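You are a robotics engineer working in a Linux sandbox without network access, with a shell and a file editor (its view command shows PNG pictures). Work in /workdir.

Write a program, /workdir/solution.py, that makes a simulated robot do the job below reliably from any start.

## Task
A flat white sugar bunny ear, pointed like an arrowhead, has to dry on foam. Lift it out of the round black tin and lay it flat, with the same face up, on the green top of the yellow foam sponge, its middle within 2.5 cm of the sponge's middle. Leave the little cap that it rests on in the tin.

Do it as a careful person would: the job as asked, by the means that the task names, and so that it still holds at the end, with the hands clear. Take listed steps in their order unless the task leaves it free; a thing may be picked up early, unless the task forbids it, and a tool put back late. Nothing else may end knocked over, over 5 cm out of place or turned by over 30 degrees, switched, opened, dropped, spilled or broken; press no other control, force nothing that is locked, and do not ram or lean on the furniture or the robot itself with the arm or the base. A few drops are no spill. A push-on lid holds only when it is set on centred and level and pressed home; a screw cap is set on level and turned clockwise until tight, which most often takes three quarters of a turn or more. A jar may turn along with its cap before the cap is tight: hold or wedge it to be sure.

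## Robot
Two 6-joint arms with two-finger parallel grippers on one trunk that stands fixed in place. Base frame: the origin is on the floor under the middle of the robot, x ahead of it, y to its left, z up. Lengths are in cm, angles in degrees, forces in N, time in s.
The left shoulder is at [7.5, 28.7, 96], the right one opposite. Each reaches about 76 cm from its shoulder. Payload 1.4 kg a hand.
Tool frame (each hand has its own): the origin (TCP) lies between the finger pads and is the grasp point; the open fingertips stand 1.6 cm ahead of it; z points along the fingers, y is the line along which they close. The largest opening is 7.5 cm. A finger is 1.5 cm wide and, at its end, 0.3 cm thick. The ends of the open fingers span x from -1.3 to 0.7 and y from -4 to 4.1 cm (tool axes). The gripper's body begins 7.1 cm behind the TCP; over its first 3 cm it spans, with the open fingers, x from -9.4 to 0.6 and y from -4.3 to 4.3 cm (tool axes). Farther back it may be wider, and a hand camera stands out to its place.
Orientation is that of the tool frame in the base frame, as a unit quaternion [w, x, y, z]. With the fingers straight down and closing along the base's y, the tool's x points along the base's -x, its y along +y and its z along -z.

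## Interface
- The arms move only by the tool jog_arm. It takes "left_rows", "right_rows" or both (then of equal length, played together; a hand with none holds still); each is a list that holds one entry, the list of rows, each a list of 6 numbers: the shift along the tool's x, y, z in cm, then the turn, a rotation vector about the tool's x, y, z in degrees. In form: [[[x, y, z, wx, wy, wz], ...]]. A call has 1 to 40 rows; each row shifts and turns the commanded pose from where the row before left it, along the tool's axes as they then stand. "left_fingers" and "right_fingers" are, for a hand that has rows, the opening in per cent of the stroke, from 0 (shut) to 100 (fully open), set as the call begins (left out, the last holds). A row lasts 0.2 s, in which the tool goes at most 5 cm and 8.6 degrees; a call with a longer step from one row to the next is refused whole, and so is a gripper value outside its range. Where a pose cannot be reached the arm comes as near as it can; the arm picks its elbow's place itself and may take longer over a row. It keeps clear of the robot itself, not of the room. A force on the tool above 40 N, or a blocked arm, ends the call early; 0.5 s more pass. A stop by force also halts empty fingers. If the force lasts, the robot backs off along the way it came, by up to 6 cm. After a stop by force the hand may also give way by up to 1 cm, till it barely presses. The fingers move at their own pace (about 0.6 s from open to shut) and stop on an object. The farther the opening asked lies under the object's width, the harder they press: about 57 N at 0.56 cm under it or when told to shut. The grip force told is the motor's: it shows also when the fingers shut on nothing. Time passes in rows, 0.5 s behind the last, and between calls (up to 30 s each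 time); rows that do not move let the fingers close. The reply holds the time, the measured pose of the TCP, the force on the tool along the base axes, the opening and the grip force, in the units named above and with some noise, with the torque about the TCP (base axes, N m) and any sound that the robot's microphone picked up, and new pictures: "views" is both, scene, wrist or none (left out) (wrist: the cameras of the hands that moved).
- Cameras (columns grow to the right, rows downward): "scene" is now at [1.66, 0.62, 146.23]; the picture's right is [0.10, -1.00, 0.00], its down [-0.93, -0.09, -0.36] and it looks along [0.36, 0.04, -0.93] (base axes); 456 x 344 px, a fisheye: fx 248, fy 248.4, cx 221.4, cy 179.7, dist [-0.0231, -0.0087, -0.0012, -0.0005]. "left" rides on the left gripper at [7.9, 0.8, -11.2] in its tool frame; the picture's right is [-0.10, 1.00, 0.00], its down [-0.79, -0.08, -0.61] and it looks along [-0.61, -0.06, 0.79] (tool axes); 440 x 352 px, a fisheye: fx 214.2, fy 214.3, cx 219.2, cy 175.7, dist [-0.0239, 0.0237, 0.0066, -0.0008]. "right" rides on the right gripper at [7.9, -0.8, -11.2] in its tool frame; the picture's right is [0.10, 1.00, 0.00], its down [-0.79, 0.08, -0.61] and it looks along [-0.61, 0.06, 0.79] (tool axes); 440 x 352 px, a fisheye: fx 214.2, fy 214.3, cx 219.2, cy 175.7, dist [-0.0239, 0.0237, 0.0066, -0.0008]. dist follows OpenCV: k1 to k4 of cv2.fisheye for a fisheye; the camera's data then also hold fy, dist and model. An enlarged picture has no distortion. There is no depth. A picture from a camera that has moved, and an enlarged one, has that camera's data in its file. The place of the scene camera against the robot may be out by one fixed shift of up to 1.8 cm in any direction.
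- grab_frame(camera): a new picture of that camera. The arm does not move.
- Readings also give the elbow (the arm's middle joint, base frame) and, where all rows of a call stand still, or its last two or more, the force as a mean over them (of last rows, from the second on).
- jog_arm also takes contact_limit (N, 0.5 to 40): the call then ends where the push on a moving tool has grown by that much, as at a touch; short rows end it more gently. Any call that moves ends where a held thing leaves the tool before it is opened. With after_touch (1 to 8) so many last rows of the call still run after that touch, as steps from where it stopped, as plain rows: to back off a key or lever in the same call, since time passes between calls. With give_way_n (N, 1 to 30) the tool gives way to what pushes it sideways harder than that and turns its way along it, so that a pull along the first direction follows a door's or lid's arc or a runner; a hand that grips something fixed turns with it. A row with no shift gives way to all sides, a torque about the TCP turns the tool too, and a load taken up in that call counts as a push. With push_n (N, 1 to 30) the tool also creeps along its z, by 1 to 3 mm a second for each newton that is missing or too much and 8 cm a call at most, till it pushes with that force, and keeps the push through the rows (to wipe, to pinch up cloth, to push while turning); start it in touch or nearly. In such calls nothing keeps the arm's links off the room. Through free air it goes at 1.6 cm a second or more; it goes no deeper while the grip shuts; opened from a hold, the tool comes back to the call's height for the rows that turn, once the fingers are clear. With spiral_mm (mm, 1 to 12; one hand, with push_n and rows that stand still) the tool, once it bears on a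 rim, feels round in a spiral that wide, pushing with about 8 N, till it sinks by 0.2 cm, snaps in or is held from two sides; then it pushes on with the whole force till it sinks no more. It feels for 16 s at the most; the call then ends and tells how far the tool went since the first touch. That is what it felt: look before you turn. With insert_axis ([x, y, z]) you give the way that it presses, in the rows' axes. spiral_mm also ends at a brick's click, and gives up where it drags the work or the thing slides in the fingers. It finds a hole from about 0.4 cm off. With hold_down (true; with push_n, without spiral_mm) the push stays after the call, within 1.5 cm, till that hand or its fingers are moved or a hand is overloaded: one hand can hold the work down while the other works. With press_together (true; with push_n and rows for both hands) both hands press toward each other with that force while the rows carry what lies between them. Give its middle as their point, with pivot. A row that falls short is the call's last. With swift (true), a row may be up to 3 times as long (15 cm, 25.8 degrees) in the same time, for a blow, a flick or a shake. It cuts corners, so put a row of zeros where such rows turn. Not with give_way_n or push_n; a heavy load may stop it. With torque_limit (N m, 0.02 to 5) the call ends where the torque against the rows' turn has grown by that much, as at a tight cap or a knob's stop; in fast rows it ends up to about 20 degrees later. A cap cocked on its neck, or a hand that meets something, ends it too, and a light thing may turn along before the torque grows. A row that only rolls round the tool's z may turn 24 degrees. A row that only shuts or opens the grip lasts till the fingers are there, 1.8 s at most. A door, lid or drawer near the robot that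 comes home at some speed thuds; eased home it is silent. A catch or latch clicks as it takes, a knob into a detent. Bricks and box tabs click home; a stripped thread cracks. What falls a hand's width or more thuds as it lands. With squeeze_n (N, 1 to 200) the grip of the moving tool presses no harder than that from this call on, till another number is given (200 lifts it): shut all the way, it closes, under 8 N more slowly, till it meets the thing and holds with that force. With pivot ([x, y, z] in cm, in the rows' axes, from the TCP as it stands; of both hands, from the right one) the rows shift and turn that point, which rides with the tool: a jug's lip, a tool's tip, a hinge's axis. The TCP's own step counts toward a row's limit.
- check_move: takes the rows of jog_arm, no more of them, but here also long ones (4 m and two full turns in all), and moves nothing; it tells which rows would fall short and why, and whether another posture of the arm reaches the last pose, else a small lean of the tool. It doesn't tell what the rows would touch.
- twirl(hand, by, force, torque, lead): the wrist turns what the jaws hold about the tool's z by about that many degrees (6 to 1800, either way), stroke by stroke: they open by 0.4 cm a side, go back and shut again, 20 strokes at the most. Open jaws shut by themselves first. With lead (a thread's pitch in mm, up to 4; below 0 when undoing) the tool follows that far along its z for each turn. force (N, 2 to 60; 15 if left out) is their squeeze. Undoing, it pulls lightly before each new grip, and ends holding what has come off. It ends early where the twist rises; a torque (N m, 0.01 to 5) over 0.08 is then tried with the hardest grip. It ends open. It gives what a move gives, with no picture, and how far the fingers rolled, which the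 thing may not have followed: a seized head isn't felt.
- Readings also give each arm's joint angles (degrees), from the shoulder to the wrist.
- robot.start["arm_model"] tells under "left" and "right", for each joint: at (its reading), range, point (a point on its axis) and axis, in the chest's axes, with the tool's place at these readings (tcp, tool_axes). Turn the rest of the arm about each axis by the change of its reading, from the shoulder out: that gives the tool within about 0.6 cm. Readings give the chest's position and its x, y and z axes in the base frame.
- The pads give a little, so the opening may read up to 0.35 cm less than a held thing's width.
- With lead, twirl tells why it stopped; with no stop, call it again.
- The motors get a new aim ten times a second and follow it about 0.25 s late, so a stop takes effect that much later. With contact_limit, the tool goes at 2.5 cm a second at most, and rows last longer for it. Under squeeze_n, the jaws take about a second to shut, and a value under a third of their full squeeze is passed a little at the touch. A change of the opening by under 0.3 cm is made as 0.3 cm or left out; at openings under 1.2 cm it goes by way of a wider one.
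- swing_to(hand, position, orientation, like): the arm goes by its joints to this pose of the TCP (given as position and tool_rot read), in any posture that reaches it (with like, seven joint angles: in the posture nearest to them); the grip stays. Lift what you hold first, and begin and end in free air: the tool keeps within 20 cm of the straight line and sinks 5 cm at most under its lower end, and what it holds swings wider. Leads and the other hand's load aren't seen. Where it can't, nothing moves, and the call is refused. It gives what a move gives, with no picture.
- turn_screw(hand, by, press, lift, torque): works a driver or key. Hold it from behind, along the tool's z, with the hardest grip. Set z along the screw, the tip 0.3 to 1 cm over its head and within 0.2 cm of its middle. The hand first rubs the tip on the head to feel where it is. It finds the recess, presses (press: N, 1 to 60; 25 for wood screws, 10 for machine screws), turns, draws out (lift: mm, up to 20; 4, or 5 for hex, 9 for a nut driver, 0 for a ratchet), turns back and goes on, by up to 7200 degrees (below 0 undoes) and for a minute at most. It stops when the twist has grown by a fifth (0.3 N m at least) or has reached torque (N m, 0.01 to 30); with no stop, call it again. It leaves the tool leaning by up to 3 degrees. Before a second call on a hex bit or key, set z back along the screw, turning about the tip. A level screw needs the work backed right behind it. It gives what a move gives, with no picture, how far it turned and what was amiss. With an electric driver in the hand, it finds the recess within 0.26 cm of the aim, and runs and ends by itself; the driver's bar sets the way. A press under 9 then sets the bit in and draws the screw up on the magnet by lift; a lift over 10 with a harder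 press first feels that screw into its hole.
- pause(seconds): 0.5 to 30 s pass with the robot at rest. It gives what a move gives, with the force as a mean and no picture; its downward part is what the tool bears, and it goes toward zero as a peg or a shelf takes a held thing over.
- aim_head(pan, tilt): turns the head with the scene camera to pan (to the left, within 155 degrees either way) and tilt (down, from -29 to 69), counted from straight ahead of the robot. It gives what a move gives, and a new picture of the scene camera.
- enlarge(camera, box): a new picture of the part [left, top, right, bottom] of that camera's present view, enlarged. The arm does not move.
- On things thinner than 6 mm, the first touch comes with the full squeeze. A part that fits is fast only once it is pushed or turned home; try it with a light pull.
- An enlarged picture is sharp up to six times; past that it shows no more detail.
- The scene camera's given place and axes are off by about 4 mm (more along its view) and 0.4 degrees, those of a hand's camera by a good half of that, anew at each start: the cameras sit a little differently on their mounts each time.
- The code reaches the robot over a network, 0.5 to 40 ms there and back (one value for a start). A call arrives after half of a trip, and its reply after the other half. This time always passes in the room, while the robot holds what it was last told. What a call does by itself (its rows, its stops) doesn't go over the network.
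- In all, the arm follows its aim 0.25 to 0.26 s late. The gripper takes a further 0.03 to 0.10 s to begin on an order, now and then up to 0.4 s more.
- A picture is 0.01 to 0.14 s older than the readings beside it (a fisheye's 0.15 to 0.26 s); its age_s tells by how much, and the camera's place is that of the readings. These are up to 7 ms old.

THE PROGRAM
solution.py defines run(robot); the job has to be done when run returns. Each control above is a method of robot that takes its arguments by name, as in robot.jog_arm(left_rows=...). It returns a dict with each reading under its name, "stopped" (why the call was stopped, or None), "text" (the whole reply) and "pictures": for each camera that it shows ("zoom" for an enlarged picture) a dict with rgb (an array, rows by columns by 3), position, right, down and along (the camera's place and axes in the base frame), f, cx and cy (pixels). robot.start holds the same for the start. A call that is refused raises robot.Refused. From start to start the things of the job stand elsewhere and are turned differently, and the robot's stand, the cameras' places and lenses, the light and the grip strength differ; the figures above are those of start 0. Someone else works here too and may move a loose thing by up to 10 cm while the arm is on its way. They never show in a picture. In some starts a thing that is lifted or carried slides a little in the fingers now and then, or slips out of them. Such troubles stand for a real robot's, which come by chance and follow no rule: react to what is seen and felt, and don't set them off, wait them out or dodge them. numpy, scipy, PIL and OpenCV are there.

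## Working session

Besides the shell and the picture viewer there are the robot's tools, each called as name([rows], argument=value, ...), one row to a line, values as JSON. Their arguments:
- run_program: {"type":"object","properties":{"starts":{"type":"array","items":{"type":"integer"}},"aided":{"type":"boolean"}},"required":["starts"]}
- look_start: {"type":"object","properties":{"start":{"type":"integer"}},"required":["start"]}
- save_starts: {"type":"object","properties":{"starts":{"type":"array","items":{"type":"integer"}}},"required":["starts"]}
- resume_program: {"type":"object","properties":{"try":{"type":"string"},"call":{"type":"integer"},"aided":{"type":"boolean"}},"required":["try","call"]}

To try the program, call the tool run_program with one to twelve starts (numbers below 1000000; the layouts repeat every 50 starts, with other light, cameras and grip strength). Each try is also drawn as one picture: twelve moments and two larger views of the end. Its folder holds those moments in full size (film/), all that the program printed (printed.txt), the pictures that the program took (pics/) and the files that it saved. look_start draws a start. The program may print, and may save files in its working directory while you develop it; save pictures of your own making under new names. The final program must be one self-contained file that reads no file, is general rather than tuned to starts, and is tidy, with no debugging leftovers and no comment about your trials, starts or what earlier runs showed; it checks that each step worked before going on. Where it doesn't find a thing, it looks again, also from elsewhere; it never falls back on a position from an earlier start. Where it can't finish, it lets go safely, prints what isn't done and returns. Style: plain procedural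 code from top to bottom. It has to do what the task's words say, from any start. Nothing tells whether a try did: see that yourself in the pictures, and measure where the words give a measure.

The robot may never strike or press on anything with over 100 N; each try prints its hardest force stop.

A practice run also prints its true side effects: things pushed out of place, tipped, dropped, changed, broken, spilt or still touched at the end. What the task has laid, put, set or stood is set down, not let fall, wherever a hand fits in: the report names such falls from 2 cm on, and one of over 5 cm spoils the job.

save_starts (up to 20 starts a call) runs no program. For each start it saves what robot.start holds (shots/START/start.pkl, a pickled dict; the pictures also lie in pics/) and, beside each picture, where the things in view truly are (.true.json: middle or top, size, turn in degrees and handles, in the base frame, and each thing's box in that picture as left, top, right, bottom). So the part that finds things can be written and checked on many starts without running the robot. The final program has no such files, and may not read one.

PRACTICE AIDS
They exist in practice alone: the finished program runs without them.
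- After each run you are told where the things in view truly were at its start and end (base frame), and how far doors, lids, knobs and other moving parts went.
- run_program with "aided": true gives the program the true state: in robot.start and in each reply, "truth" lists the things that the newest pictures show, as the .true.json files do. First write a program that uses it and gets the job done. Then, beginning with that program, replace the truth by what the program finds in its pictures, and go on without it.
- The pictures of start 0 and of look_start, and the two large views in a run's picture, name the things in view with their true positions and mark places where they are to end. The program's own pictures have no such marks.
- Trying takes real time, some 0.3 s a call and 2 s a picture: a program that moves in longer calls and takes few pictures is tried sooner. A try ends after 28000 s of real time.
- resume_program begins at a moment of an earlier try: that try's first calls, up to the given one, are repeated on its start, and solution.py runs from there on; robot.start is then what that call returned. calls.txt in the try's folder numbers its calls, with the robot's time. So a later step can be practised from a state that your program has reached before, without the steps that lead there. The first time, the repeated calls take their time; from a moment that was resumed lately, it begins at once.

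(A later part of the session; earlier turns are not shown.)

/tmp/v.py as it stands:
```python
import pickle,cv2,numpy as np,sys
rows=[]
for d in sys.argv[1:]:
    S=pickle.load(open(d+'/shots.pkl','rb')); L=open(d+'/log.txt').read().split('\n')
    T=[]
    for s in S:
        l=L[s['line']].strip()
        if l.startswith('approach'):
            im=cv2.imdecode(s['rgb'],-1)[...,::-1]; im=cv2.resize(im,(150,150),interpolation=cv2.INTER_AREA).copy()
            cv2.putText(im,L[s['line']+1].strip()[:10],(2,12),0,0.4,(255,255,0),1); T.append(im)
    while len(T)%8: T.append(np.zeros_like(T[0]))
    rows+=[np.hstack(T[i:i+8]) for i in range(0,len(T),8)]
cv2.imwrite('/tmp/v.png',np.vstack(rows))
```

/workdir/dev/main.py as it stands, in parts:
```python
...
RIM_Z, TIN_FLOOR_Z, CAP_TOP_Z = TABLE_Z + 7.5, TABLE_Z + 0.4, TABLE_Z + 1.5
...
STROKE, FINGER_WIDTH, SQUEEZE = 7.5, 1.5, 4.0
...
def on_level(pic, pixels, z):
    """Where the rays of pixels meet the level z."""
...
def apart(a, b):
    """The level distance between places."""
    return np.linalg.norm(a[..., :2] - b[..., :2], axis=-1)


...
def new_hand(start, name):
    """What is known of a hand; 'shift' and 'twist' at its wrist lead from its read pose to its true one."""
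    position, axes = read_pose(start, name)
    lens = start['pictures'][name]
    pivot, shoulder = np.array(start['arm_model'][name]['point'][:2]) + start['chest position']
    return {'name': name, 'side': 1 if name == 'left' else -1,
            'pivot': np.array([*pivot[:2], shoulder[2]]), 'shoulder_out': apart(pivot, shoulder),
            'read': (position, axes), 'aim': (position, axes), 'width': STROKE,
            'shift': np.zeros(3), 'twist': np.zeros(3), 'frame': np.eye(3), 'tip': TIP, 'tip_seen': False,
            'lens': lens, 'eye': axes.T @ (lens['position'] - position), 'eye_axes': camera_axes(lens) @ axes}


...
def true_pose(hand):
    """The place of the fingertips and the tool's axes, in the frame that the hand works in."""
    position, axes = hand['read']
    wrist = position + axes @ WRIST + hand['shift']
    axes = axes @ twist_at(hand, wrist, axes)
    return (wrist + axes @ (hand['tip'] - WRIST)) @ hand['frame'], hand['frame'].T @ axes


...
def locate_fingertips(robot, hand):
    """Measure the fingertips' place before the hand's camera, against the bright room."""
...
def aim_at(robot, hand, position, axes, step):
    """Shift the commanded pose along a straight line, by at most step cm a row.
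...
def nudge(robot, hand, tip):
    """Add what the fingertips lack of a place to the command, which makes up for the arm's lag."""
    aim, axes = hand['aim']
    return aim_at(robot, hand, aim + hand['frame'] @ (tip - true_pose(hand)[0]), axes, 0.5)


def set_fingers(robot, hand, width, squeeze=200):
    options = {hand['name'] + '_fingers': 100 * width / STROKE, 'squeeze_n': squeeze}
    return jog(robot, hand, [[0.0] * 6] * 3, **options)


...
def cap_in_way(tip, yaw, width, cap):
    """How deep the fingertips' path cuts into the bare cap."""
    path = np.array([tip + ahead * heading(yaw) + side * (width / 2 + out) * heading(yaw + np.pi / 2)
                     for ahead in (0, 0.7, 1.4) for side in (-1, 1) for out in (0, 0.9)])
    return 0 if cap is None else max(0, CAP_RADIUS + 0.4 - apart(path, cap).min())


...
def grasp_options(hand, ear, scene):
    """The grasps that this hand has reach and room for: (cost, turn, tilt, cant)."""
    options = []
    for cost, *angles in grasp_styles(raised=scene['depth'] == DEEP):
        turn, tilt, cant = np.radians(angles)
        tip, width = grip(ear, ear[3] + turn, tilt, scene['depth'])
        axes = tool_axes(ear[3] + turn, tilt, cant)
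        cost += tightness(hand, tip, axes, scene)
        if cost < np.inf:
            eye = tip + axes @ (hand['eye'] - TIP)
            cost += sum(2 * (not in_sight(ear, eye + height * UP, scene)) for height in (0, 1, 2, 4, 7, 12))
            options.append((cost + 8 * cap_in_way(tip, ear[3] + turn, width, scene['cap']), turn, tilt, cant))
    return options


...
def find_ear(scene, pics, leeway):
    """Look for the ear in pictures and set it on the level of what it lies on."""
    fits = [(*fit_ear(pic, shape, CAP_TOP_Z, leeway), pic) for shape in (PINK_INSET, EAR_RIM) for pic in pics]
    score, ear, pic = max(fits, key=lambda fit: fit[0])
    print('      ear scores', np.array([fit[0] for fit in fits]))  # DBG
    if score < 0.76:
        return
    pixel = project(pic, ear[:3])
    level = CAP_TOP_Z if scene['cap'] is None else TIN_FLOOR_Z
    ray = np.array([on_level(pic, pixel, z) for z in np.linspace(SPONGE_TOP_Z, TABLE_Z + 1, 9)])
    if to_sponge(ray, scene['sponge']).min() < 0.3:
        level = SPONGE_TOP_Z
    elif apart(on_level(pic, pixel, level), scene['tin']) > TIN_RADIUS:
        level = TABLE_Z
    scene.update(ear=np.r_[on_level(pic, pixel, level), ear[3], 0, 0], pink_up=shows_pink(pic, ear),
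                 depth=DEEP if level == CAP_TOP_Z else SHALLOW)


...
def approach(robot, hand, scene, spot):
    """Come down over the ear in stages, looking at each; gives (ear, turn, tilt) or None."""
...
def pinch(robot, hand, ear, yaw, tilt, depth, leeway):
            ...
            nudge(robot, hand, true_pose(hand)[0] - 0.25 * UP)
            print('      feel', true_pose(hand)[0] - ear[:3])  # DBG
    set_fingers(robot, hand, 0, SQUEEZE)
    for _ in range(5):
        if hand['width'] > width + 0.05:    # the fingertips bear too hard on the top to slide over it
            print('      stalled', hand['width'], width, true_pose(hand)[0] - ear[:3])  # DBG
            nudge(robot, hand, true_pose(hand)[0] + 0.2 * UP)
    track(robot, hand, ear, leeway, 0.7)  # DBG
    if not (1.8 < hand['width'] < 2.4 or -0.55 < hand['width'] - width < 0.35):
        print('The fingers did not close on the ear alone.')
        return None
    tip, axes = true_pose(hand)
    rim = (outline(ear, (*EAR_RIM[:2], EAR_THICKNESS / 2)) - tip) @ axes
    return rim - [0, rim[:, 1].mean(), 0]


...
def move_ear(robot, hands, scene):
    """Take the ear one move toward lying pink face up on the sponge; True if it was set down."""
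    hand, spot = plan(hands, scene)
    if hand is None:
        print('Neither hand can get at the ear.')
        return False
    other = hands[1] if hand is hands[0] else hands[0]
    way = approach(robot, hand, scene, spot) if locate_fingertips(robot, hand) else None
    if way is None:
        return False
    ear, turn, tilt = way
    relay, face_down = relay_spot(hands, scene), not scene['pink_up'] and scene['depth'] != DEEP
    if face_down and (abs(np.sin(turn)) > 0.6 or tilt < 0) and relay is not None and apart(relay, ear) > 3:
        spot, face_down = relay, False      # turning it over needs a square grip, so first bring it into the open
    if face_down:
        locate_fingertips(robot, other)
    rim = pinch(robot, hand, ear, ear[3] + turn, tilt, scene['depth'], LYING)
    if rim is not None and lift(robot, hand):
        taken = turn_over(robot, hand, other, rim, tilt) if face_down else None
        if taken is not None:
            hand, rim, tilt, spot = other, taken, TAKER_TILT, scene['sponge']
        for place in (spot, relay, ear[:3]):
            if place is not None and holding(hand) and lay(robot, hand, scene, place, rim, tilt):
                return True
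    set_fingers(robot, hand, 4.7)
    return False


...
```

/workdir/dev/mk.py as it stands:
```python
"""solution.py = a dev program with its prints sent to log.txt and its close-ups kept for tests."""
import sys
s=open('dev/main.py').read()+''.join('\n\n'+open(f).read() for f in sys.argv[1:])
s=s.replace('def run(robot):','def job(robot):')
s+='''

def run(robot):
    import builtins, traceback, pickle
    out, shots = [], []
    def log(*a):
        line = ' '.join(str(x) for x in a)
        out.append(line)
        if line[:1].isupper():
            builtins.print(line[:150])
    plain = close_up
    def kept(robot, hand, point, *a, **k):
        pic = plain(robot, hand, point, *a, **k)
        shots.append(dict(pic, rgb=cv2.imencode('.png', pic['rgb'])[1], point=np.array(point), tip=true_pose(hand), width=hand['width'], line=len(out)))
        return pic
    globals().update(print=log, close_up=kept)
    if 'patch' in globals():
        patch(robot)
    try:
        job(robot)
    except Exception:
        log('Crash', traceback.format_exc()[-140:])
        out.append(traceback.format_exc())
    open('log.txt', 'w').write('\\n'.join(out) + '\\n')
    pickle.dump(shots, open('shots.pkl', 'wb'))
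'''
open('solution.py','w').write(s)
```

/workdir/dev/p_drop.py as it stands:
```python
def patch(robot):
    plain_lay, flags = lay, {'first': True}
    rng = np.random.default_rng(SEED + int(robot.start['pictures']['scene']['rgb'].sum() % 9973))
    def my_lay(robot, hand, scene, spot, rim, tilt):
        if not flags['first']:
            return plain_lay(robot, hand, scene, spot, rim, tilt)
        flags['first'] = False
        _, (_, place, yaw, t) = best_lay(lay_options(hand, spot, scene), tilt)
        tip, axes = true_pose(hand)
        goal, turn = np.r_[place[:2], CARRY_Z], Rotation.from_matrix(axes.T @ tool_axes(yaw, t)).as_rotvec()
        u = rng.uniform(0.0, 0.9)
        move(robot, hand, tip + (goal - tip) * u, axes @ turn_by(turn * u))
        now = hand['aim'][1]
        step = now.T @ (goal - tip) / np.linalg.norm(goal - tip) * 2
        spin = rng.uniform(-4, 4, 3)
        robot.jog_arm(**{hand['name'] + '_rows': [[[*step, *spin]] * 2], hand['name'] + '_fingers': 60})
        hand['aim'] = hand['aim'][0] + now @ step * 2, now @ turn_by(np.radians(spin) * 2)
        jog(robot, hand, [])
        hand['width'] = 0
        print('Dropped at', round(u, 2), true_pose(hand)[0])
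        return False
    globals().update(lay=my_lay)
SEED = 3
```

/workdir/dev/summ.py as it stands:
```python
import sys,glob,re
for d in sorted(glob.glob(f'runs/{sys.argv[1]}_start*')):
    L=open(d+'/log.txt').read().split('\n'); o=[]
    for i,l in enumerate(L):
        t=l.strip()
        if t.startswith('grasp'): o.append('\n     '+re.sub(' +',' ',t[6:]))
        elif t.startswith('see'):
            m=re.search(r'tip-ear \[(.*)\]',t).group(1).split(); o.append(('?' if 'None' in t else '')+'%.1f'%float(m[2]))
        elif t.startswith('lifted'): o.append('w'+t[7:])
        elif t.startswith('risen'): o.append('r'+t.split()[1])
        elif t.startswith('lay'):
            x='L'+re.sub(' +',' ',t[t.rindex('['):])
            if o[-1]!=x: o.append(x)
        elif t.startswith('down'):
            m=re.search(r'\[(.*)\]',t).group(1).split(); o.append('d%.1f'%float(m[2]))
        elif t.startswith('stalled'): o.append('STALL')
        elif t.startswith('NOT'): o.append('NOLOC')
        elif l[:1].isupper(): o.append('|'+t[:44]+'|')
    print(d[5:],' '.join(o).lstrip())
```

```bash
cd /workdir; python dev/summ.py 057 | cut -c1-300 | awk '/start711|start615|start827|start800/{p=1;print;next} /^057/{p=0} p'; for s in 711 615 827; do echo == $s; grep "scene tin\|plan\|^The\|t: " runs/057_start$s/log.txt | cut -c1-190; done
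```

```text
057_start615 right 1.34 [90. 20. 0.] slack 8.2 0.7 0.5 0.0 -0.7 -0.9 w3.4 r3.4 |Dropped at 0.03 [ 51.   -19.25  86.45]| 
     right 6.12 [30. 17.5 0. ] slack 10.5 1.5 0.5 -0.1 -0.4 |The fingers did not close on the ear alone.| 
     right 5.63 [-30. 15. 0.] slack 10.6 1.4 0.5 -0.1 STALL STALL STALL STALL STALL -0.2 w2.66 r2.66 L[34.12 29. ] |The right hand stopped early: stopped in row| 
     left 3.87 [180. 30. 0.] slack 2.7 ?1.4 ?0.3 ?-0.1 -0.2 w2.07 r2.07 6.7 4.5 2.4 0.8 -0.1 -0.7 -0.8 L[33.82 35. ] d1.9 d1.2 d0.8 d0.5 |Done: the ear lies pink face up on the spong| |Not confirmed: the cap could not be seen in |
057_start711 left 0.98 [270. 22.5 0. ] slack 6.2 0.8 -0.2 -0.6 -0.8 w3.4 r3.4 |Dropped at 0.51 [47.11 12.63 86.02]| ?2.7 ?2.6 ?2.5 ?2.5 ?2.4 |The left hand stopped early: stopped in row | 
     left 13.09 [210. -17.5 0. ] slack 10.5 ?1.6 ?1.6 ?1.6 ?1.6 ?1.5 ?1.4 ?1.2 ?0.9 |The left hand stopped early: stopped in row | ?1.7 |The fingers did not close on the ear alone.| 
     left 16.82 [45. 45. 0.] slack 17.8 ?1.1 ?0.9 ?0.3 ?-0.1 ?-0.1 w2.18 r2.18 L[-32.15 41. ] d1.4 d1.4 d0.8 |The left hand stopped early: stopped in row | d0.4 
     left 1.44 [ 0. 20. 0.] slack 17.5 ?1.3 ?0.3 ?0.0 ?0.0 ?-0.0 STALL STALL STALL STALL ?-0.0 w2.06 r2.06 6.9 4.4 2.4 0.9 -0.1 -0.7 -0.7 L[50.61 59. ] d2.5 d1.7 d1.3 d0.4 
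     left 0.26 [180. 12.5 0. ] slack 8.2 |Done: the ear lies pink face up on the spong|
057_start800 right 2.22 [90. 22.5 0. ] slack 7.4 0.9 -0.1 -0.7 -0.9 w3.4 r3.4 |Dropped at 0.08 [50.81 -9.11 87.05]| 
     right 9.12 [90. 0. 0.] slack 6.4 ?1.3 ?0.6 ?-0.0 ?-0.1 w3.4 r3.4 L[68.53 8. ] |The right hand stopped early: stopped in row| |The left hand stopped early: out of reach| |Not done: the ear, the tin or the sponge cou|
057_start827 NOLOC 
     left 2.98 [270. 22.5 5. ] slack 1.7 1.0 0.3 -0.2 -0.2 -0.4 -0.4 -0.8 -0.8 w3.4 r3.4 |Dropped at 0.75 [50.72 11.24 87.58]| NOLOC ?1.8 ?1.4 ?1.0 0.7 ?0.5 ?0.1 ?0.0 ?-0.1 |The fingers did not close on the ear alone.| NOLOC 
     left 35.96 [246. 32.5 0. ] slack 11.5 ?1.5 ?1.0 ?0.9 ?0.8 ?0.7 STALL STALL STALL STALL STALL ?0.8 w0.03 r0.03 NOLOC |The ear is not where it was seen.| NOLOC |The ear is not where it was seen.| NOLOC |The ear is not where it was seen.| NOLOC |The ear is not where it was seen.| NOLOC |The ear is
== 711
   scene tin [40.88 -8.24 83.5 ] sponge [50.39 23.96 79.2   1.19] ear [41.39 -8.01 77.5   6.26  0.    0.  ] True
   plan [50.39 23.96 79.2   1.19] [1.22 6.49]
   scene tin [40.88 -8.24 83.5 ] sponge [50.32 23.98 79.2   1.19] ear [41.29  4.27 76.    3.96  0.    0.  ] False
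   plan [50.32 23.98 79.2   1.19] [11.2  inf]
The left hand stopped early: stopped in row 8 (left hand): the arm was blocked (hand on something outside); the commanded pose is now the measured one
       ['t: 86.6', "left joints allow a turn about the tool's z of: [190.0, -50.0]", 'stops so far: 1', 'stopped in row 8 (left hand): the arm was blocked (hand on something outside); the co
   scene tin [40.88 -8.24 83.5 ] sponge [50.32 23.99 79.2   1.19] ear [41.29  4.27 76.    3.96  0.    0.  ] False
   plan [50.32 23.99 79.2   1.19] [11.17   inf]
The left hand stopped early: stopped in row 2 (left hand): the force on the tool passed its limit at 40 N (the readings are from after the stop); the commanded pose is now the measured one
       ['t: 130.6', "left joints allow a turn about the tool's z of: [210.0, -30.0]", 'stops so far: 2, the hardest at 40 N', 'stopped in row 2 (left hand): the force on the tool passed its 
The fingers did not close on the ear alone.
   scene tin [40.88 -8.96 83.5 ] sponge [50.32 23.99 79.2   1.19] ear [41.02  2.91 76.    3.88  0.    0.  ] False
   plan [50.32 23.99 79.2   1.19] [16.86   inf]
The left hand stopped early: stopped in row 3 (left hand): the held thing left the tool; the commanded pose is now the measured one
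       ['t: 190.9', "left joints allow a turn about the tool's z of: [120.0, -120.0]", 'stops so far: 2, the hardest at 40 N', 'stopped in row 3 (left hand): the held thing left the tool; th
   scene tin [40.88 -8.96 83.5 ] sponge [50.32 23.98 79.2   1.18] ear [39.47  9.44 76.    5.61  0.    0.  ] False
   plan [50.32 23.98 79.2   1.18] [ 1.42 12.08]
   scene tin [40.88 -8.96 83.5 ] sponge [50.25 23.93 79.2   1.19] ear [50.94 24.39 79.2   2.42  0.    0.  ] False
   plan [50.25 23.93 79.2   1.19] [0.31  inf]
== 615
   scene tin [ 50.12 -23.6   83.5 ] sponge [54.74  3.04 79.2   3.14] ear [ 50.64 -23.55  77.5    6.27   0.     0.  ] True
   plan [54.74  3.04 79.2   3.14] [ inf 1.34]
   scene tin [ 50.12 -23.72  83.5 ] sponge [54.74  3.04 79.2   3.14] ear [ 51.64 -23.27  76.4    6.13   0.     0.  ] True
   plan [54.74  3.04 79.2   3.14] [ inf 6.21]
The fingers did not close on the ear alone.
   scene tin [ 50.12 -23.72  83.5 ] sponge [54.74  3.04 79.2   3.14] ear [ 50.32 -23.59  76.4    6.67   0.     0.  ] True
   plan [54.74  3.04 79.2   3.14] [ inf 5.73]
The right hand stopped early: stopped in row 13 (right hand): the held thing left the tool; the commanded pose is now the measured one
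       ['t: 126.2', "right joints allow a turn about the tool's z of: [120.0, -120.0]", 'stopped in row 13 (right hand): the held thing left the tool; the commanded pose is now the measured 
   scene tin [ 50.12 -23.72  83.5 ] sponge [54.49  2.5  79.2   0.06] ear [55.37  3.08 79.2   2.97  0.    0.  ] False
   plan [54.49  2.5  79.2   0.06] [4.61 7.27]
   scene tin [ 50.12 -23.72  83.5 ] sponge [54.49  2.25 79.2   0.08] ear [54.64  2.62 79.2   5.32  0.    0.  ] True
== 827
   scene tin [50.   -5.96 83.5 ] sponge [50.71 11.11 79.2   0.54] ear [50.22 -5.89 77.5   6.29  0.    0.  ] True
   plan [50.71 11.11 79.2   0.54] [2.45 2.53]
   scene tin [50.   -5.84 83.5 ] sponge [50.55 11.29 79.2   0.49] ear [53.26  7.33 76.    7.18  0.    0.  ] False
   plan [50.55 11.29 79.2   0.49] [113.29    inf]
   plan [48.56 22.72 76.  ] [143.22    inf]
The fingers did not close on the ear alone.
   scene tin [50.   -6.56 83.5 ] sponge [49.24 12.97 79.2   0.59] ear [52.5   8.26 76.    7.29  0.    0.  ] False
   plan [49.24 12.97 79.2   0.59] [ 32.15 117.11]
   plan [62.    9.28 76.  ] [ 62.7  151.73]
   scene tin [50.   -6.68 83.5 ] sponge [49.24 12.97 79.2   0.59] ear [52.92  9.53 76.    7.4   0.    0.  ] False
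   plan [49.24 12.97 79.2   0.59] [43.86 89.32]
   plan [62.    9.28 76.  ] [ 74.54 123.43]
The ear is not where it was seen.
   scene tin [50.   -6.68 83.5 ] sponge [49.23 12.99 79.2   0.59] ear [52.91  9.53 76.    7.4   0.    0.  ] False
   plan [49.23 12.99 79.2   0.59] [42.38 87.67]
   plan [62.    9.28 76.  ] [ 73.09 121.78]
The ear is not where it was seen.
   scene tin [50.   -6.68 83.5 ] sponge [49.22 12.99 79.2   0.58] ear [52.91  9.53 76.    7.4   0.    0.  ] False
   plan [49.22 12.99 79.2   0.58] [46.62 85.91]
   plan [62.    9.28 76.  ] [ 77.32 120.02]
The ear is not where it was seen.
   scene tin [50.   -6.68 83.5 ] sponge [49.24 12.97 79.2   0.59] ear [52.91  9.53 76.    7.4   0.    0.  ] False
   plan [49.24 12.97 79.2   0.59] [44.24 89.26]
   plan [62.    9.28 76.  ] [ 74.94 123.37]
The ear is not where it was seen.
   scene tin [50.   -6.68 83.5 ] sponge [49.24 12.97 79.2   0.59] ear [52.91  9.53 76.    7.4   0.    0.  ] False
   plan [49.24 12.97 79.2   0.59] [44.58 88.93]
   plan [62.    9.28 76.  ] [ 75.29 123.04]
The ear is not where it was seen.
   scene tin [50.   -6.68 83.5 ] sponge [49.23 12.99 79.2   0.59] ear [52.91  9.52 76.    7.39  0.    0.  ] False
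```

```bash
cd /workdir; grep -h "lifted" runs/0[3-5]*/log.txt | awk '{printf "%.1f\n",$2}' | sort -n | uniq -c | tr '\n' ';'; echo; grep "NOT\|approach" runs/057_start827/log.txt | cut -c1-100 | head -40; python /tmp/v.py runs/057_start827 runs/057_start711 2>&1 | tail -1
```

```text
      8 0.0;      1 0.3;      1 1.3;      1 1.8;     28 2.0;     43 2.1;      2 2.2;      1 2.3;      1 2.7;      3 3.0;      3 3.1;      2 3.2;      6 3.3;    186 3.4;
      NOT located 29
   approach 89.0 [50.37 -6.05 77.36  6.28  0.    0.  ] 1.0
   approach 88.0 [50.25 -5.88 77.55  6.28  0.    0.  ] 1.0
   approach 83.5 [50.2  -5.92 77.47  6.28  0.    0.  ] 1.0
   approach 80.5 [50.25 -5.91 77.52  6.28  0.   -0.  ] 1.0
      NOT located 39 18
   approach 89.0 None 0
   approach 88.0 None 0
   approach 82.0 None 0
   approach 79.0 None 0
      NOT located 33 18
   approach 89.0 [52.4   8.32 76.31  7.32 -0.   -0.03] 0.99
   approach 88.0 [53.2   7.44 74.71  7.22  0.02  0.  ] 0.62
   approach 82.0 [53.95  4.29 73.15  7.29  0.14  0.29] 0.65
   approach 79.0 None 0
      NOT located 31 15
   approach 89.0 None 0
      NOT located 33 15
   approach 89.0 None 0
      NOT located 32 15
   approach 89.0 None 0
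      NOT located 33 16
   approach 89.0 None 0
      NOT located 37 19
   approach 89.0 None 0
      NOT located 33 17
```

View /tmp/v.png

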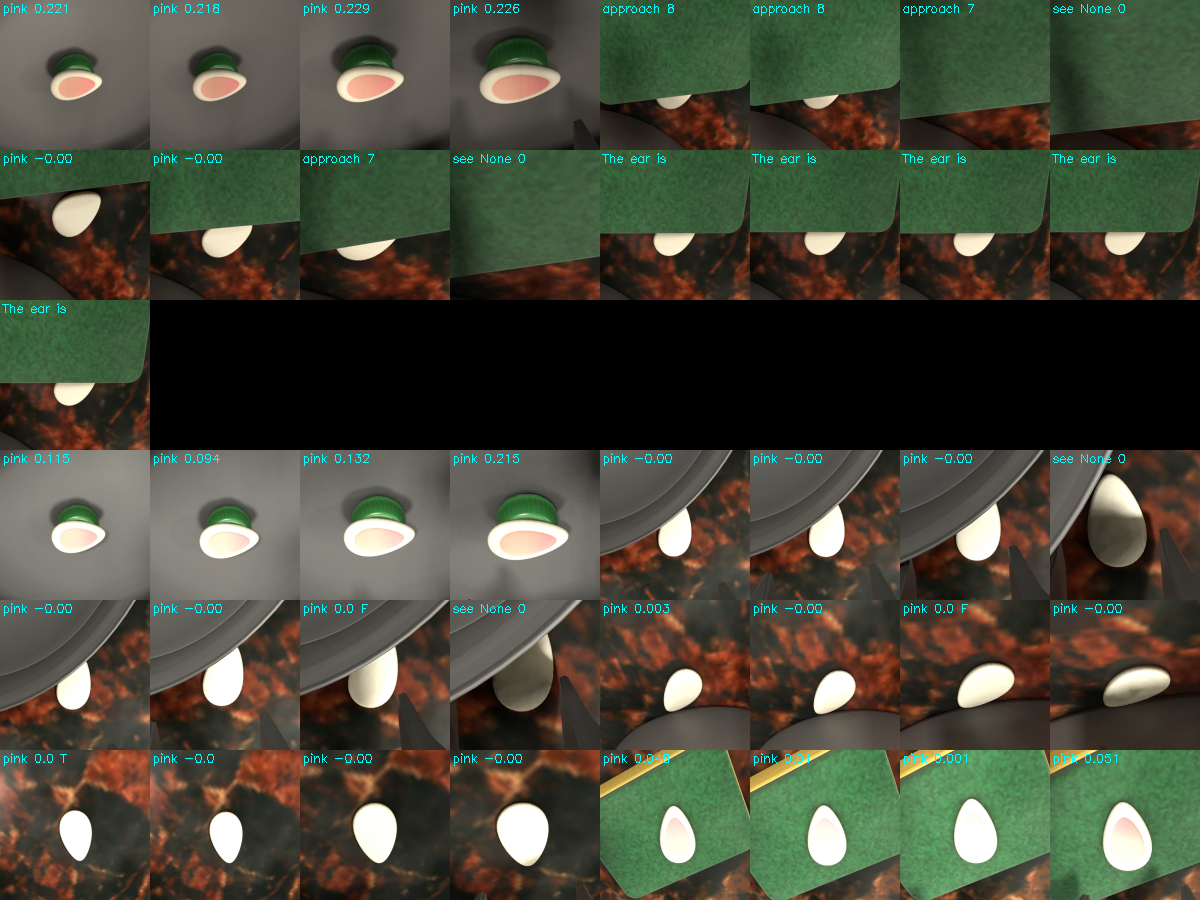

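```bash
cd /workdir; cp dev/main.py dev/main_v8.py; python - <<'E'
s=open('dev/main.py').read()
def rep(a,b):
    global s
    assert s.count(a)==1,(s.count(a),a)
    s=s.replace(a,b)
rep('''    """Add what the fingertips lack of a place to the command, which makes up for the arm's lag."""
    aim, axes = hand['aim']
    return aim_at(robot, hand, aim + hand['frame'] @ (tip - true_pose(hand)[0]), axes, 0.5)
''','''    """Add what the fingertips lack of a place to the command, which makes up for the arm's lag."""
    aim, axes = hand['aim']
    lack = hand['frame'] @ (tip - true_pose(hand)[0])
    print('         lead', ((aim - hand['read'][0]) @ lack / max(np.linalg.norm(lack), 1e-6)).round(2), np.linalg.norm(lack).round(2))  # DBG
    if (aim - hand['read'][0]) @ lack > 2.2 * np.linalg.norm(lack):
        print('Something holds the', hand['name'], 'hand up.')
        return False
    return aim_at(robot, hand, aim + lack, axes, 0.5)
''')
rep("""'aim': (position, axes), 'width': STROKE,
""","""'aim': (position, axes), 'width': STROKE, 'tried': [],
""")
rep('''            options.append((cost + 8 * cap_in_way(tip, ear[3] + turn, width, scene['cap']), turn, tilt, cant))
''','''            cost += 8 * cap_in_way(tip, ear[3] + turn, width, scene['cap'])
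            for place, used in hand['tried']:
                if apart(place, ear) < 2 and np.trace(axes.T @ used) > 2.75:
                    cost = 1.5 * cost + 2
            options.append((cost, turn, tilt, cant))
''')
rep('''    """The grasps that this hand has reach and room for: (cost, turn, tilt, cant)."""''',
    '''    """The grasps that this hand has reach and room for: (cost, turn, tilt, cant); one that missed costs more."""''')
rep('''    way = approach(robot, hand, scene, spot) if locate_fingertips(robot, hand) else None
''','''    way = approach(robot, hand, scene, spot) if locate_fingertips(robot, hand) else None
    hand['tried'].append((scene['ear'], true_pose(hand)[1]))
''')
rep('''    level = CAP_TOP_Z if scene['cap'] is None else TIN_FLOOR_Z
''','''    on_cap = scene['cap'] is None or apart(on_level(pic, pixel, CAP_TOP_Z), scene['cap']) < 1.8
    level = CAP_TOP_Z if on_cap else TIN_FLOOR_Z
''')
rep('''    if not (1.8 < hand['width'] < 2.4 or -0.55 < hand['width'] - width < 0.35):
''','''    if not (1.8 < hand['width'] < 2.4 or 2.9 < hand['width'] < 3.7):    # its sides or its ends, but not the cap
''')
open('dev/main.py','w').write(s)
E
python dev/mk.py dev/p_drop.py; grep -h -A2 "lifted 3\.[012]\|lifted 2\.[2-9]\|lifted 1\." runs/0[3-5]*/log.txt | grep -v "^--" | cut -c1-60 | paste - - - | head -20
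```

```text
   lifted 3.09	   risen 3.09 [51.78 -9.1  85.99]	   lay 6.01 [59.34 10.83 79.2 ] [22.43 53.  ]
   lifted 3.01	   risen 3.01 [52.56 -9.77 85.47]	   lay 7.15 [59.31  9.84 79.2 ] [21.79 56.  ]
   lifted 3.08	   risen 3.08 [37.05 -1.11 86.15]	   lay 0.54 [50.8  24.11 79.2 ] [-7.49  8.  ]
   lifted 3.0	   risen 3.0 [53.87 -6.13 85.79]	The right hand stopped early: stopped in row 11 (right hand)
   lifted 3.2	The right hand stopped early: stopped in row 7 (right hand):	       ['t: 95.2', "right joints allow a turn about the tool
   lifted 3.1	   risen 3.1 [39.23  5.51 86.39]	   lay 2.52 [58.01 11.41 79.2 ] [-19.7  17. ]
   lifted 1.33	   risen 0.0 [ 41.76 -13.35  86.5 ]	      tin score 0.4 0.16
   lifted 2.3	   risen 0.0 [ 50.98 -11.87  86.05]	      tin score 0.52 0.2
   lifted 3.23	   risen 3.23 [ 44.02 -13.98  86.34]	The right hand stopped early: stopped in row 7 (right hand):
   lifted 1.81	   risen 1.81 [50.42 -9.81 85.76]	   lay 3.76 [44.72  9.28 76.  ] [45.41 20.  ]
   lifted 2.97	   risen 2.97 [47.64 11.9  86.12]	   lay 1.22 [49.58 14.92 79.2 ] [-19.1   8. ]
   lifted 2.66	   risen 2.66 [ 48.98 -23.86  85.97]	   lay 1.92 [54.74  3.04 79.2 ] [34.12 29.  ]
   lifted 1.99	   risen 1.96 [58.   -2.16 86.13]	   lay 0.53 [59.07 -0.88 79.2 ] [-30.2  41. ]
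```

run_program(starts=[711,615,827,800,807,821,903,910,914,918,922,929])

```text
start 711: the program ran to its end; ended at 205 s after 136 calls; force stops 0; side effects: none; picture: runs/058_start711/film.png
truly, at the start (base frame, cm): sugar bunny ear middle [41.8, -7.0, 77.7], turned 0.0 degrees; sponge middle [50.9, 24.8, 77.6]; cake tin middle [41.8, -7.0, 79.7], turned -90.0 degrees; tub lid middle [62.3, 16.5, 76.4], turned -90.0 degrees; lid middle [41.8, -7.0, 76.9], turned -90.0 degrees
truly, at the end (base frame, cm): sugar bunny ear middle [50.9, 25.0, 79.4], turned 142.0 degrees; sponge middle [50.8, 24.6, 77.6]
truly, parts that move: golden syrup bottle flip lid turns from 0 (shut) to 150 (open) degrees: -0 at the start, -0 to -0 on the way, -0 at the end
Dropped at 0.51 [47.15 12.62 86.01]
Done: the ear lies pink face up on the sponge, 0.7 cm from its middle.

start 615: the program ran to its end; ended at 118 s after 89 calls; force stops 0; side effects: ear tipped; cake tin is still touched; ear was dropped, not set down; picture: runs/058_start615/film.png
truly, at the start (base frame, cm): sugar bunny ear middle [51.0, -23.6, 77.7], turned 0.0 degrees; sponge middle [55.3, 2.7, 77.6]; cake tin middle [51.0, -23.6, 79.7], turned -90.0 degrees; lid middle [51.0, -23.6, 76.9], turned -90.0 degrees; ramekin middle [67.5, -21.1, 78.3], turned -90.0 degrees
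truly, at the end (base frame, cm): sugar bunny ear middle [46.6, -16.7, 76.6], turned 70.0 degrees; sponge middle [55.3, 2.7, 77.6]; cake tin middle [50.9, -23.6, 79.7], turned -90.0 degrees; lid middle [50.4, -23.6, 76.9], turned -90.0 degrees; ramekin middle [67.5, -21.1, 78.3], turned -90.0 degrees; tub lid middle [71.5, -0.1, 76.4], turned -90.0 degrees; golden syrup bottle middle [78.0, -26.6, 84.3], turned -70.0 degrees; golden syrup bottle flip lid middle [78.0, -26.6, 93.1], turned to -0.0 degrees (shut 0.0, open 150.0); plain cupcake in a yellow case middle [79.1, -41.7, 80.2]
truly, parts that move: golden syrup bottle flip lid turns from 0 (shut) to 150 (open) degrees: -0 at the start, -0 to -0 on the way, -0 at the end
Dropped at 0.03 [ 51.   -19.21  86.61]
Something holds the right hand up.
The right hand stopped early: out of reach
The tin is not seen.
Not done: the ear, the tin or the sponge could not be found.

start 827: the program ran to its end; ended at 156 s after 107 calls; force stops 0; side effects: none; picture: runs/058_start827/film.png
truly, at the start (base frame, cm): sugar bunny ear middle [49.4, -7.0, 77.7], turned 0.0 degrees; sponge middle [49.9, 10.3, 77.6]; cake tin middle [49.4, -7.0, 79.7], turned -90.0 degrees; ramekin middle [65.9, -4.5, 78.3], turned -90.0 degrees
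truly, at the end (base frame, cm): sugar bunny ear middle [50.0, 10.1, 79.4], turned -10.0 degrees; sponge middle [49.9, 10.3, 77.6]
truly, parts that move: golden syrup bottle flip lid turns from 0 (shut) to 150 (open) degrees: -0 at the start, -0 to -0 on the way, -0 at the end
Dropped at 0.75 [50.35  8.84 85.88]
The left hand stopped early: out of reach
Something holds the left hand up.
Done: the ear lies pink face up on the sponge, 0.2 cm from its middle.

start 800: the program ran to its end; ended at 206 s after 156 calls; force stops 0; side effects: none; picture: runs/058_start800/film.png
truly, at the start (base frame, cm): sugar bunny ear middle [51.0, -15.0, 77.7], turned 0.0 degrees; sponge middle [48.7, 18.1, 77.6]; cake tin middle [51.0, -15.0, 79.7], turned -90.0 degrees
truly, at the end (base frame, cm): sugar bunny ear middle [48.6, 18.1, 79.4], turned -27.0 degrees; sponge middle [48.6, 18.1, 77.6]
truly, parts that move: golden syrup bottle flip lid turns from 0 (shut) to 150 (open) degrees: -0 at the start, -0 to -0 on the way, -0 at the end
Dropped at 0.08 [50.94 -9.   86.78]
Done: the ear lies pink face up on the sponge, 0.2 cm from its middle.

start 807: the program ran to its end; ended at 173 s after 122 calls; force stops 0; side effects: none; picture: runs/058_start807/film.png
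truly, at the start (base frame, cm): sugar bunny ear middle [51.0, -12.9, 77.7], turned 0.0 degrees; sponge middle [59.5, 20.4, 77.6]; cake tin middle [51.0, -12.9, 79.7], turned -90.0 degrees; lid middle [51.0, -12.9, 76.9], turned -90.0 degrees
truly, at the end (base frame, cm): sugar bunny ear middle [58.6, 19.9, 79.4], turned 130.0 degrees; sponge middle [59.4, 20.4, 77.6]
truly, parts that move: golden syrup bottle flip lid turns from 0 (shut) to 150 (open) degrees: -0 at the start, -0 to -0 on the way, -0 at the end
Dropped at 0.51 [54.36  7.95 85.78]
Done: the ear lies pink face up on the sponge, 0.7 cm from its middle.

start 821: the program ran to its end; ended at 287 s after 193 calls; force stops 0; side effects: none; picture: runs/058_start821/film.png
truly, at the start (base frame, cm): sugar bunny ear middle [48.2, -17.0, 77.7], turned 0.0 degrees; sponge middle [48.5, 9.7, 77.6]; cake tin middle [48.2, -17.0, 79.7], turned -90.0 degrees; lid middle [48.2, -17.0, 76.9], turned -90.0 degrees; tub lid middle [68.7, 6.5, 76.4], turned -90.0 degrees
truly, at the end (base frame, cm): sugar bunny ear middle [48.2, 9.6, 79.4], turned -33.0 degrees; sponge middle [48.5, 9.7, 77.6]; cake tin middle [48.2, -17.0, 79.7], turned -90.0 degrees; lid middle [47.8, -17.1, 76.9], turned -92.0 degrees
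truly, parts that move: golden syrup bottle flip lid turns from 0 (shut) to 150 (open) degrees: -0 at the start, -0 to -0 on the way, -0 at the end; turntable platter turns from 0 (shut) to 360 (open) degrees: 0 at the start, 0 to 0 on the way, 0 at the end
Dropped at 0.02 [ 47.06 -12.03  86.74]
The fingers did not close on the ear alone.
Done: the ear lies pink face up on the sponge, 0.1 cm from its middle.

start 903: the program ran to its end; ended at 112 s after 88 calls; force stops 0; side effects: ear was dropped, not set down; picture: runs/058_start903/film.png
truly, at the start (base frame, cm): sugar bunny ear middle [51.0, -16.9, 77.7], turned 0.0 degrees; sponge middle [51.3, 2.6, 77.6]; cake tin middle [51.0, -16.9, 79.7], turned -90.0 degrees
truly, at the end (base frame, cm): sugar bunny ear middle [51.1, 2.5, 79.4], turned -37.0 degrees; sponge middle [51.0, 2.8, 77.6]; cake tin middle [51.0, -16.9, 79.7], turned -90.0 degrees; lid middle [50.5, -16.9, 76.9], turned -91.0 degrees
truly, parts that move: golden syrup bottle flip lid turns from 0 (shut) to 150 (open) degrees: -0 at the start, -0 to -0 on the way, -0 at the end
Dropped at 0.77 [52.21  1.6  87.53]
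Done: the ear lies pink face up on the sponge, 0.4 cm from its middle.

start 910: the program ran to its end; ended at 440 s after 307 calls; force stops 0; side effects: ear tipped; ear was dropped, not set down; picture: runs/058_start910/film.png
truly, at the start (base frame, cm): sugar bunny ear middle [51.0, -12.1, 77.7], turned 0.0 degrees; sponge middle [47.8, 10.8, 77.6]; cake tin middle [51.0, -12.1, 79.7], turned -90.0 degrees; lid middle [51.0, -12.1, 76.9], turned -90.0 degrees
truly, at the end (base frame, cm): sponge middle [47.8, 10.8, 77.6]
truly, parts that move: golden syrup bottle flip lid turns from 0 (shut) to 150 (open) degrees: -0 at the start, -0 to -0 on the way, -0 at the end
Dropped at 0.42 [49.41 -0.28 86.67]
The ear is not where it was seen.
The ear is not where it was seen.
Something holds the right hand up.
The ear is not where it was seen.
Not done: the ear has not been laid face up on the middle of the sponge.

start 914: the program ran to its end; ended at 196 s after 145 calls; force stops 0; side effects: none; picture: runs/058_start914/film.png
truly, at the start (base frame, cm): sugar bunny ear middle [51.0, -7.6, 77.7], turned 0.0 degrees; sponge middle [52.4, 20.0, 77.6]; cake tin middle [51.0, -7.6, 79.7], turned -90.0 degrees; lid middle [51.0, -7.6, 76.9], turned -90.0 degrees
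truly, at the end (base frame, cm): sugar bunny ear middle [52.3, 19.9, 79.4], turned 93.0 degrees; sponge middle [52.1, 20.1, 77.6]
truly, parts that move: golden syrup bottle flip lid turns from 0 (shut) to 150 (open) degrees: -0 at the start, -0 to -0 on the way, -0 at the end; turntable platter turns from 0 (shut) to 360 (open) degrees: 0 at the start, 0 to 0 on the way, 0 at the end
Dropped at 0.28 [50.77  4.24 86.7 ]
The fingers did not close on the ear alone.
Done: the ear lies pink face up on the sponge, 0.4 cm from its middle.

start 918: the program ran to its end; ended at 185 s after 129 calls; force stops 0; side effects: none; picture: runs/058_start918/film.png
truly, at the start (base frame, cm): sugar bunny ear middle [49.1, -12.0, 77.7], turned 0.0 degrees; sponge middle [43.0, 18.8, 77.6]; cake tin middle [49.1, -12.0, 79.7], turned -90.0 degrees; lid middle [49.1, -12.0, 76.9], turned -90.0 degrees
truly, at the end (base frame, cm): sugar bunny ear middle [43.2, 19.4, 79.4], turned -151.0 degrees; sponge middle [43.0, 18.8, 77.6]
truly, parts that move: golden syrup bottle flip lid turns from 0 (shut) to 150 (open) degrees: -0 at the start, -0 to -0 on the way, -0 at the end
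Dropped at 0.03 [48.47 -9.63 86.68]
The fingers did not close on the ear alone.
Done: the ear lies pink face up on the sponge, 0.8 cm from its middle.

start 922: the program ran to its end; ended at 112 s after 88 calls; force stops 0; side effects: ear was dropped, not set down; picture: runs/058_start922/film.png
truly, at the start (base frame, cm): sugar bunny ear middle [51.0, -14.1, 77.7], turned 0.0 degrees; sponge middle [48.9, 14.8, 77.6]; cake tin middle [51.0, -14.1, 79.7], turned -90.0 degrees; lid middle [51.0, -14.1, 76.9], turned -90.0 degrees
truly, at the end (base frame, cm): sugar bunny ear middle [48.5, 14.6, 79.4], turned -26.0 degrees; sponge middle [48.5, 15.0, 77.6]
truly, parts that move: golden syrup bottle flip lid turns from 0 (shut) to 150 (open) degrees: -0 at the start, -0 to -0 on the way, -0 at the end
Dropped at 0.89 [48.01 15.4  87.09]
Done: the ear lies pink face up on the sponge, 0.4 cm from its middle.

start 929: the program ran to its end; ended at 191 s after 143 calls; force stops 0; side effects: none; picture: runs/058_start929/film.png
truly, at the start (base frame, cm): sugar bunny ear middle [43.0, -12.0, 77.7], turned 0.0 degrees; sponge middle [40.9, 11.0, 77.6]; cake tin middle [43.0, -12.0, 79.7], turned -90.0 degrees; lid middle [43.0, -12.0, 76.9], turned -90.0 degrees; tub lid middle [63.5, 11.5, 76.4], turned -90.0 degrees; ramekin middle [59.5, -9.5, 78.3], turned -90.0 degrees
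truly, at the end (base frame, cm): sugar bunny ear middle [41.0, 10.9, 79.4], turned 52.0 degrees; sponge middle [40.9, 11.0, 77.6]; lid middle [41.8, -12.6, 76.9], turned -92.0 degrees
truly, parts that move: golden syrup bottle flip lid turns from 0 (shut) to 150 (open) degrees: -0 at the start, -0 to -0 on the way, -0 at the end
Dropped at 0.43 [41.04  2.9  87.11]
The fingers did not close on the ear alone.
Done: the ear lies pink face up on the sponge, 0.3 cm from its middle.
```

```bash
cd /workdir; grep -v "tin score" runs/058_start615/log.txt | sed -n '/Dropped/,$p' | cut -c1-420; tail -32 runs/058_start615/calls.txt | cut -c1-100 | tr '\n' ';'
```

```text
Dropped at 0.03 [ 51.   -19.21  86.61]
      ear scores [0.51 0.53 0.29 0.56 0.43 0.  ]
   scene tin [ 50.12 -23.72  83.5 ] sponge [54.74  2.98 79.2   3.14] ear None None
      ear scores [0.   0.54 0.   0.57 0.42 0.39]
   scene tin [ 50.48 -23.72  83.5 ] sponge [55.04  3.04 79.2   3.14] ear None None
      ear scores [0.47 0.   0.   0.46 0.43 0.19]
   scene tin [ 50.   -23.84  83.5 ] sponge [54.56  2.98 79.2   3.14] ear None None
      located left 146 [-2.16  1.01  0.04] [ 0.92 -3.47 -1.2 ] tip [ 27.01  45.9  100.  ]
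      located right 232 [-0.4   0.11 -0.08] [1.56 0.88 1.28] tip [ 26.58 -46.68 100.01]
      located right 197 [-0.28  0.5  -0.39] [1.53 0.84 1.05] tip [ 47.4  -16.56  91.64]
      ear scores [0. 1.]
      pink 0.006 False
   plan [54.56  2.98 79.2   3.14] [  inf 43.36]
   plan [40.88 -4.16 76.  ] [  inf 69.98]
      located right 548 [-0.47  0.31 -0.42] [1.96 0.6  1.34] tip [ 47.94 -21.46  89.18]
   approach 89.0 [ 46.12 -16.75  76.66   7.51   0.     0.  ] 0.97
      pink 0.002 False
   grasp right 42.27 [225. -10.   0.] slack 9.1
   approach 88.0 None 0
   approach 82.4 None 0
   approach 79.4 None 0
         lead 3.74 5.13
Something holds the right hand up.
The right hand stopped early: out of reach
       ['t: 94.2', "right hand out of reach, approached as far as the arm can: row 1 (row 1: the arm can't take that pose from this posture; short by 0.0 cm and 3.0 degrees)", "right joints allow a turn about the tool's z of: [40.0, -200.0]"] [7.3, 42.5, 0.0, 79.7, 58.9, 75.3, 71.5] tip [ 45.76 -15.67  83.39] slack 8.265319869575173 8.698665159285973
      ear scores [0.42 0.49 0.47 0.4  0.4  0.  ]
   scene tin [ 74.72 -42.56  83.5 ] sponge [54.68  3.04 79.2   3.14] ear None None
      ear scores [0.   0.46 0.33 0.43 0.   0.42]
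   scene tin [ 75.08 -44.84  83.5 ] sponge [54.98  3.04 79.2   3.14] ear None None
The tin is not seen.
      located left 147 [-2.11  1.08  0.14] [ 0.93 -3.61 -1.23] tip [ 27.09  46.11 100.09]
      located right 679 [-0.08  0.4  -0.46] [1.94 0.68 1.27] tip [ 45.94 -15.43  83.74]
Not done: the ear, the tin or the sponge could not be found.
58 85.5 s grab_frame;59 86.1 s enlarge;60 88.0 s jog_arm;61 89.8 s jog_arm;62 89.8 s enlarge;63 91.3 s jog_arm;64 91.3 s enlarge;65 92.6 s jog_arm;66 92.6 s enlarge;67 94.2 s jog_arm;68 95.3 s jog_arm;69 96.9 s jog_arm;70 98.0 s jog_arm;71 99.2 s jog_arm;72 100.3 s aim_head;73 100.4 s enlarge;74 100.4 s enlarge;75 100.5 s enlarge;76 105.3 s aim_head;77 105.4 s enlarge;78 105.4 s enlarge;79 105.5 s enlarge;80 112.1 s aim_head;81 112.2 s enlarge;82 112.2 s enlarge;83 112.2 s enlarge;84 112.9 s grab_frame;85 114.5 s jog_arm;86 114.5 s grab_frame;87 116.1 s jog_arm;88 117.2 s jog_arm;89 118.4 s jog_arm;
```

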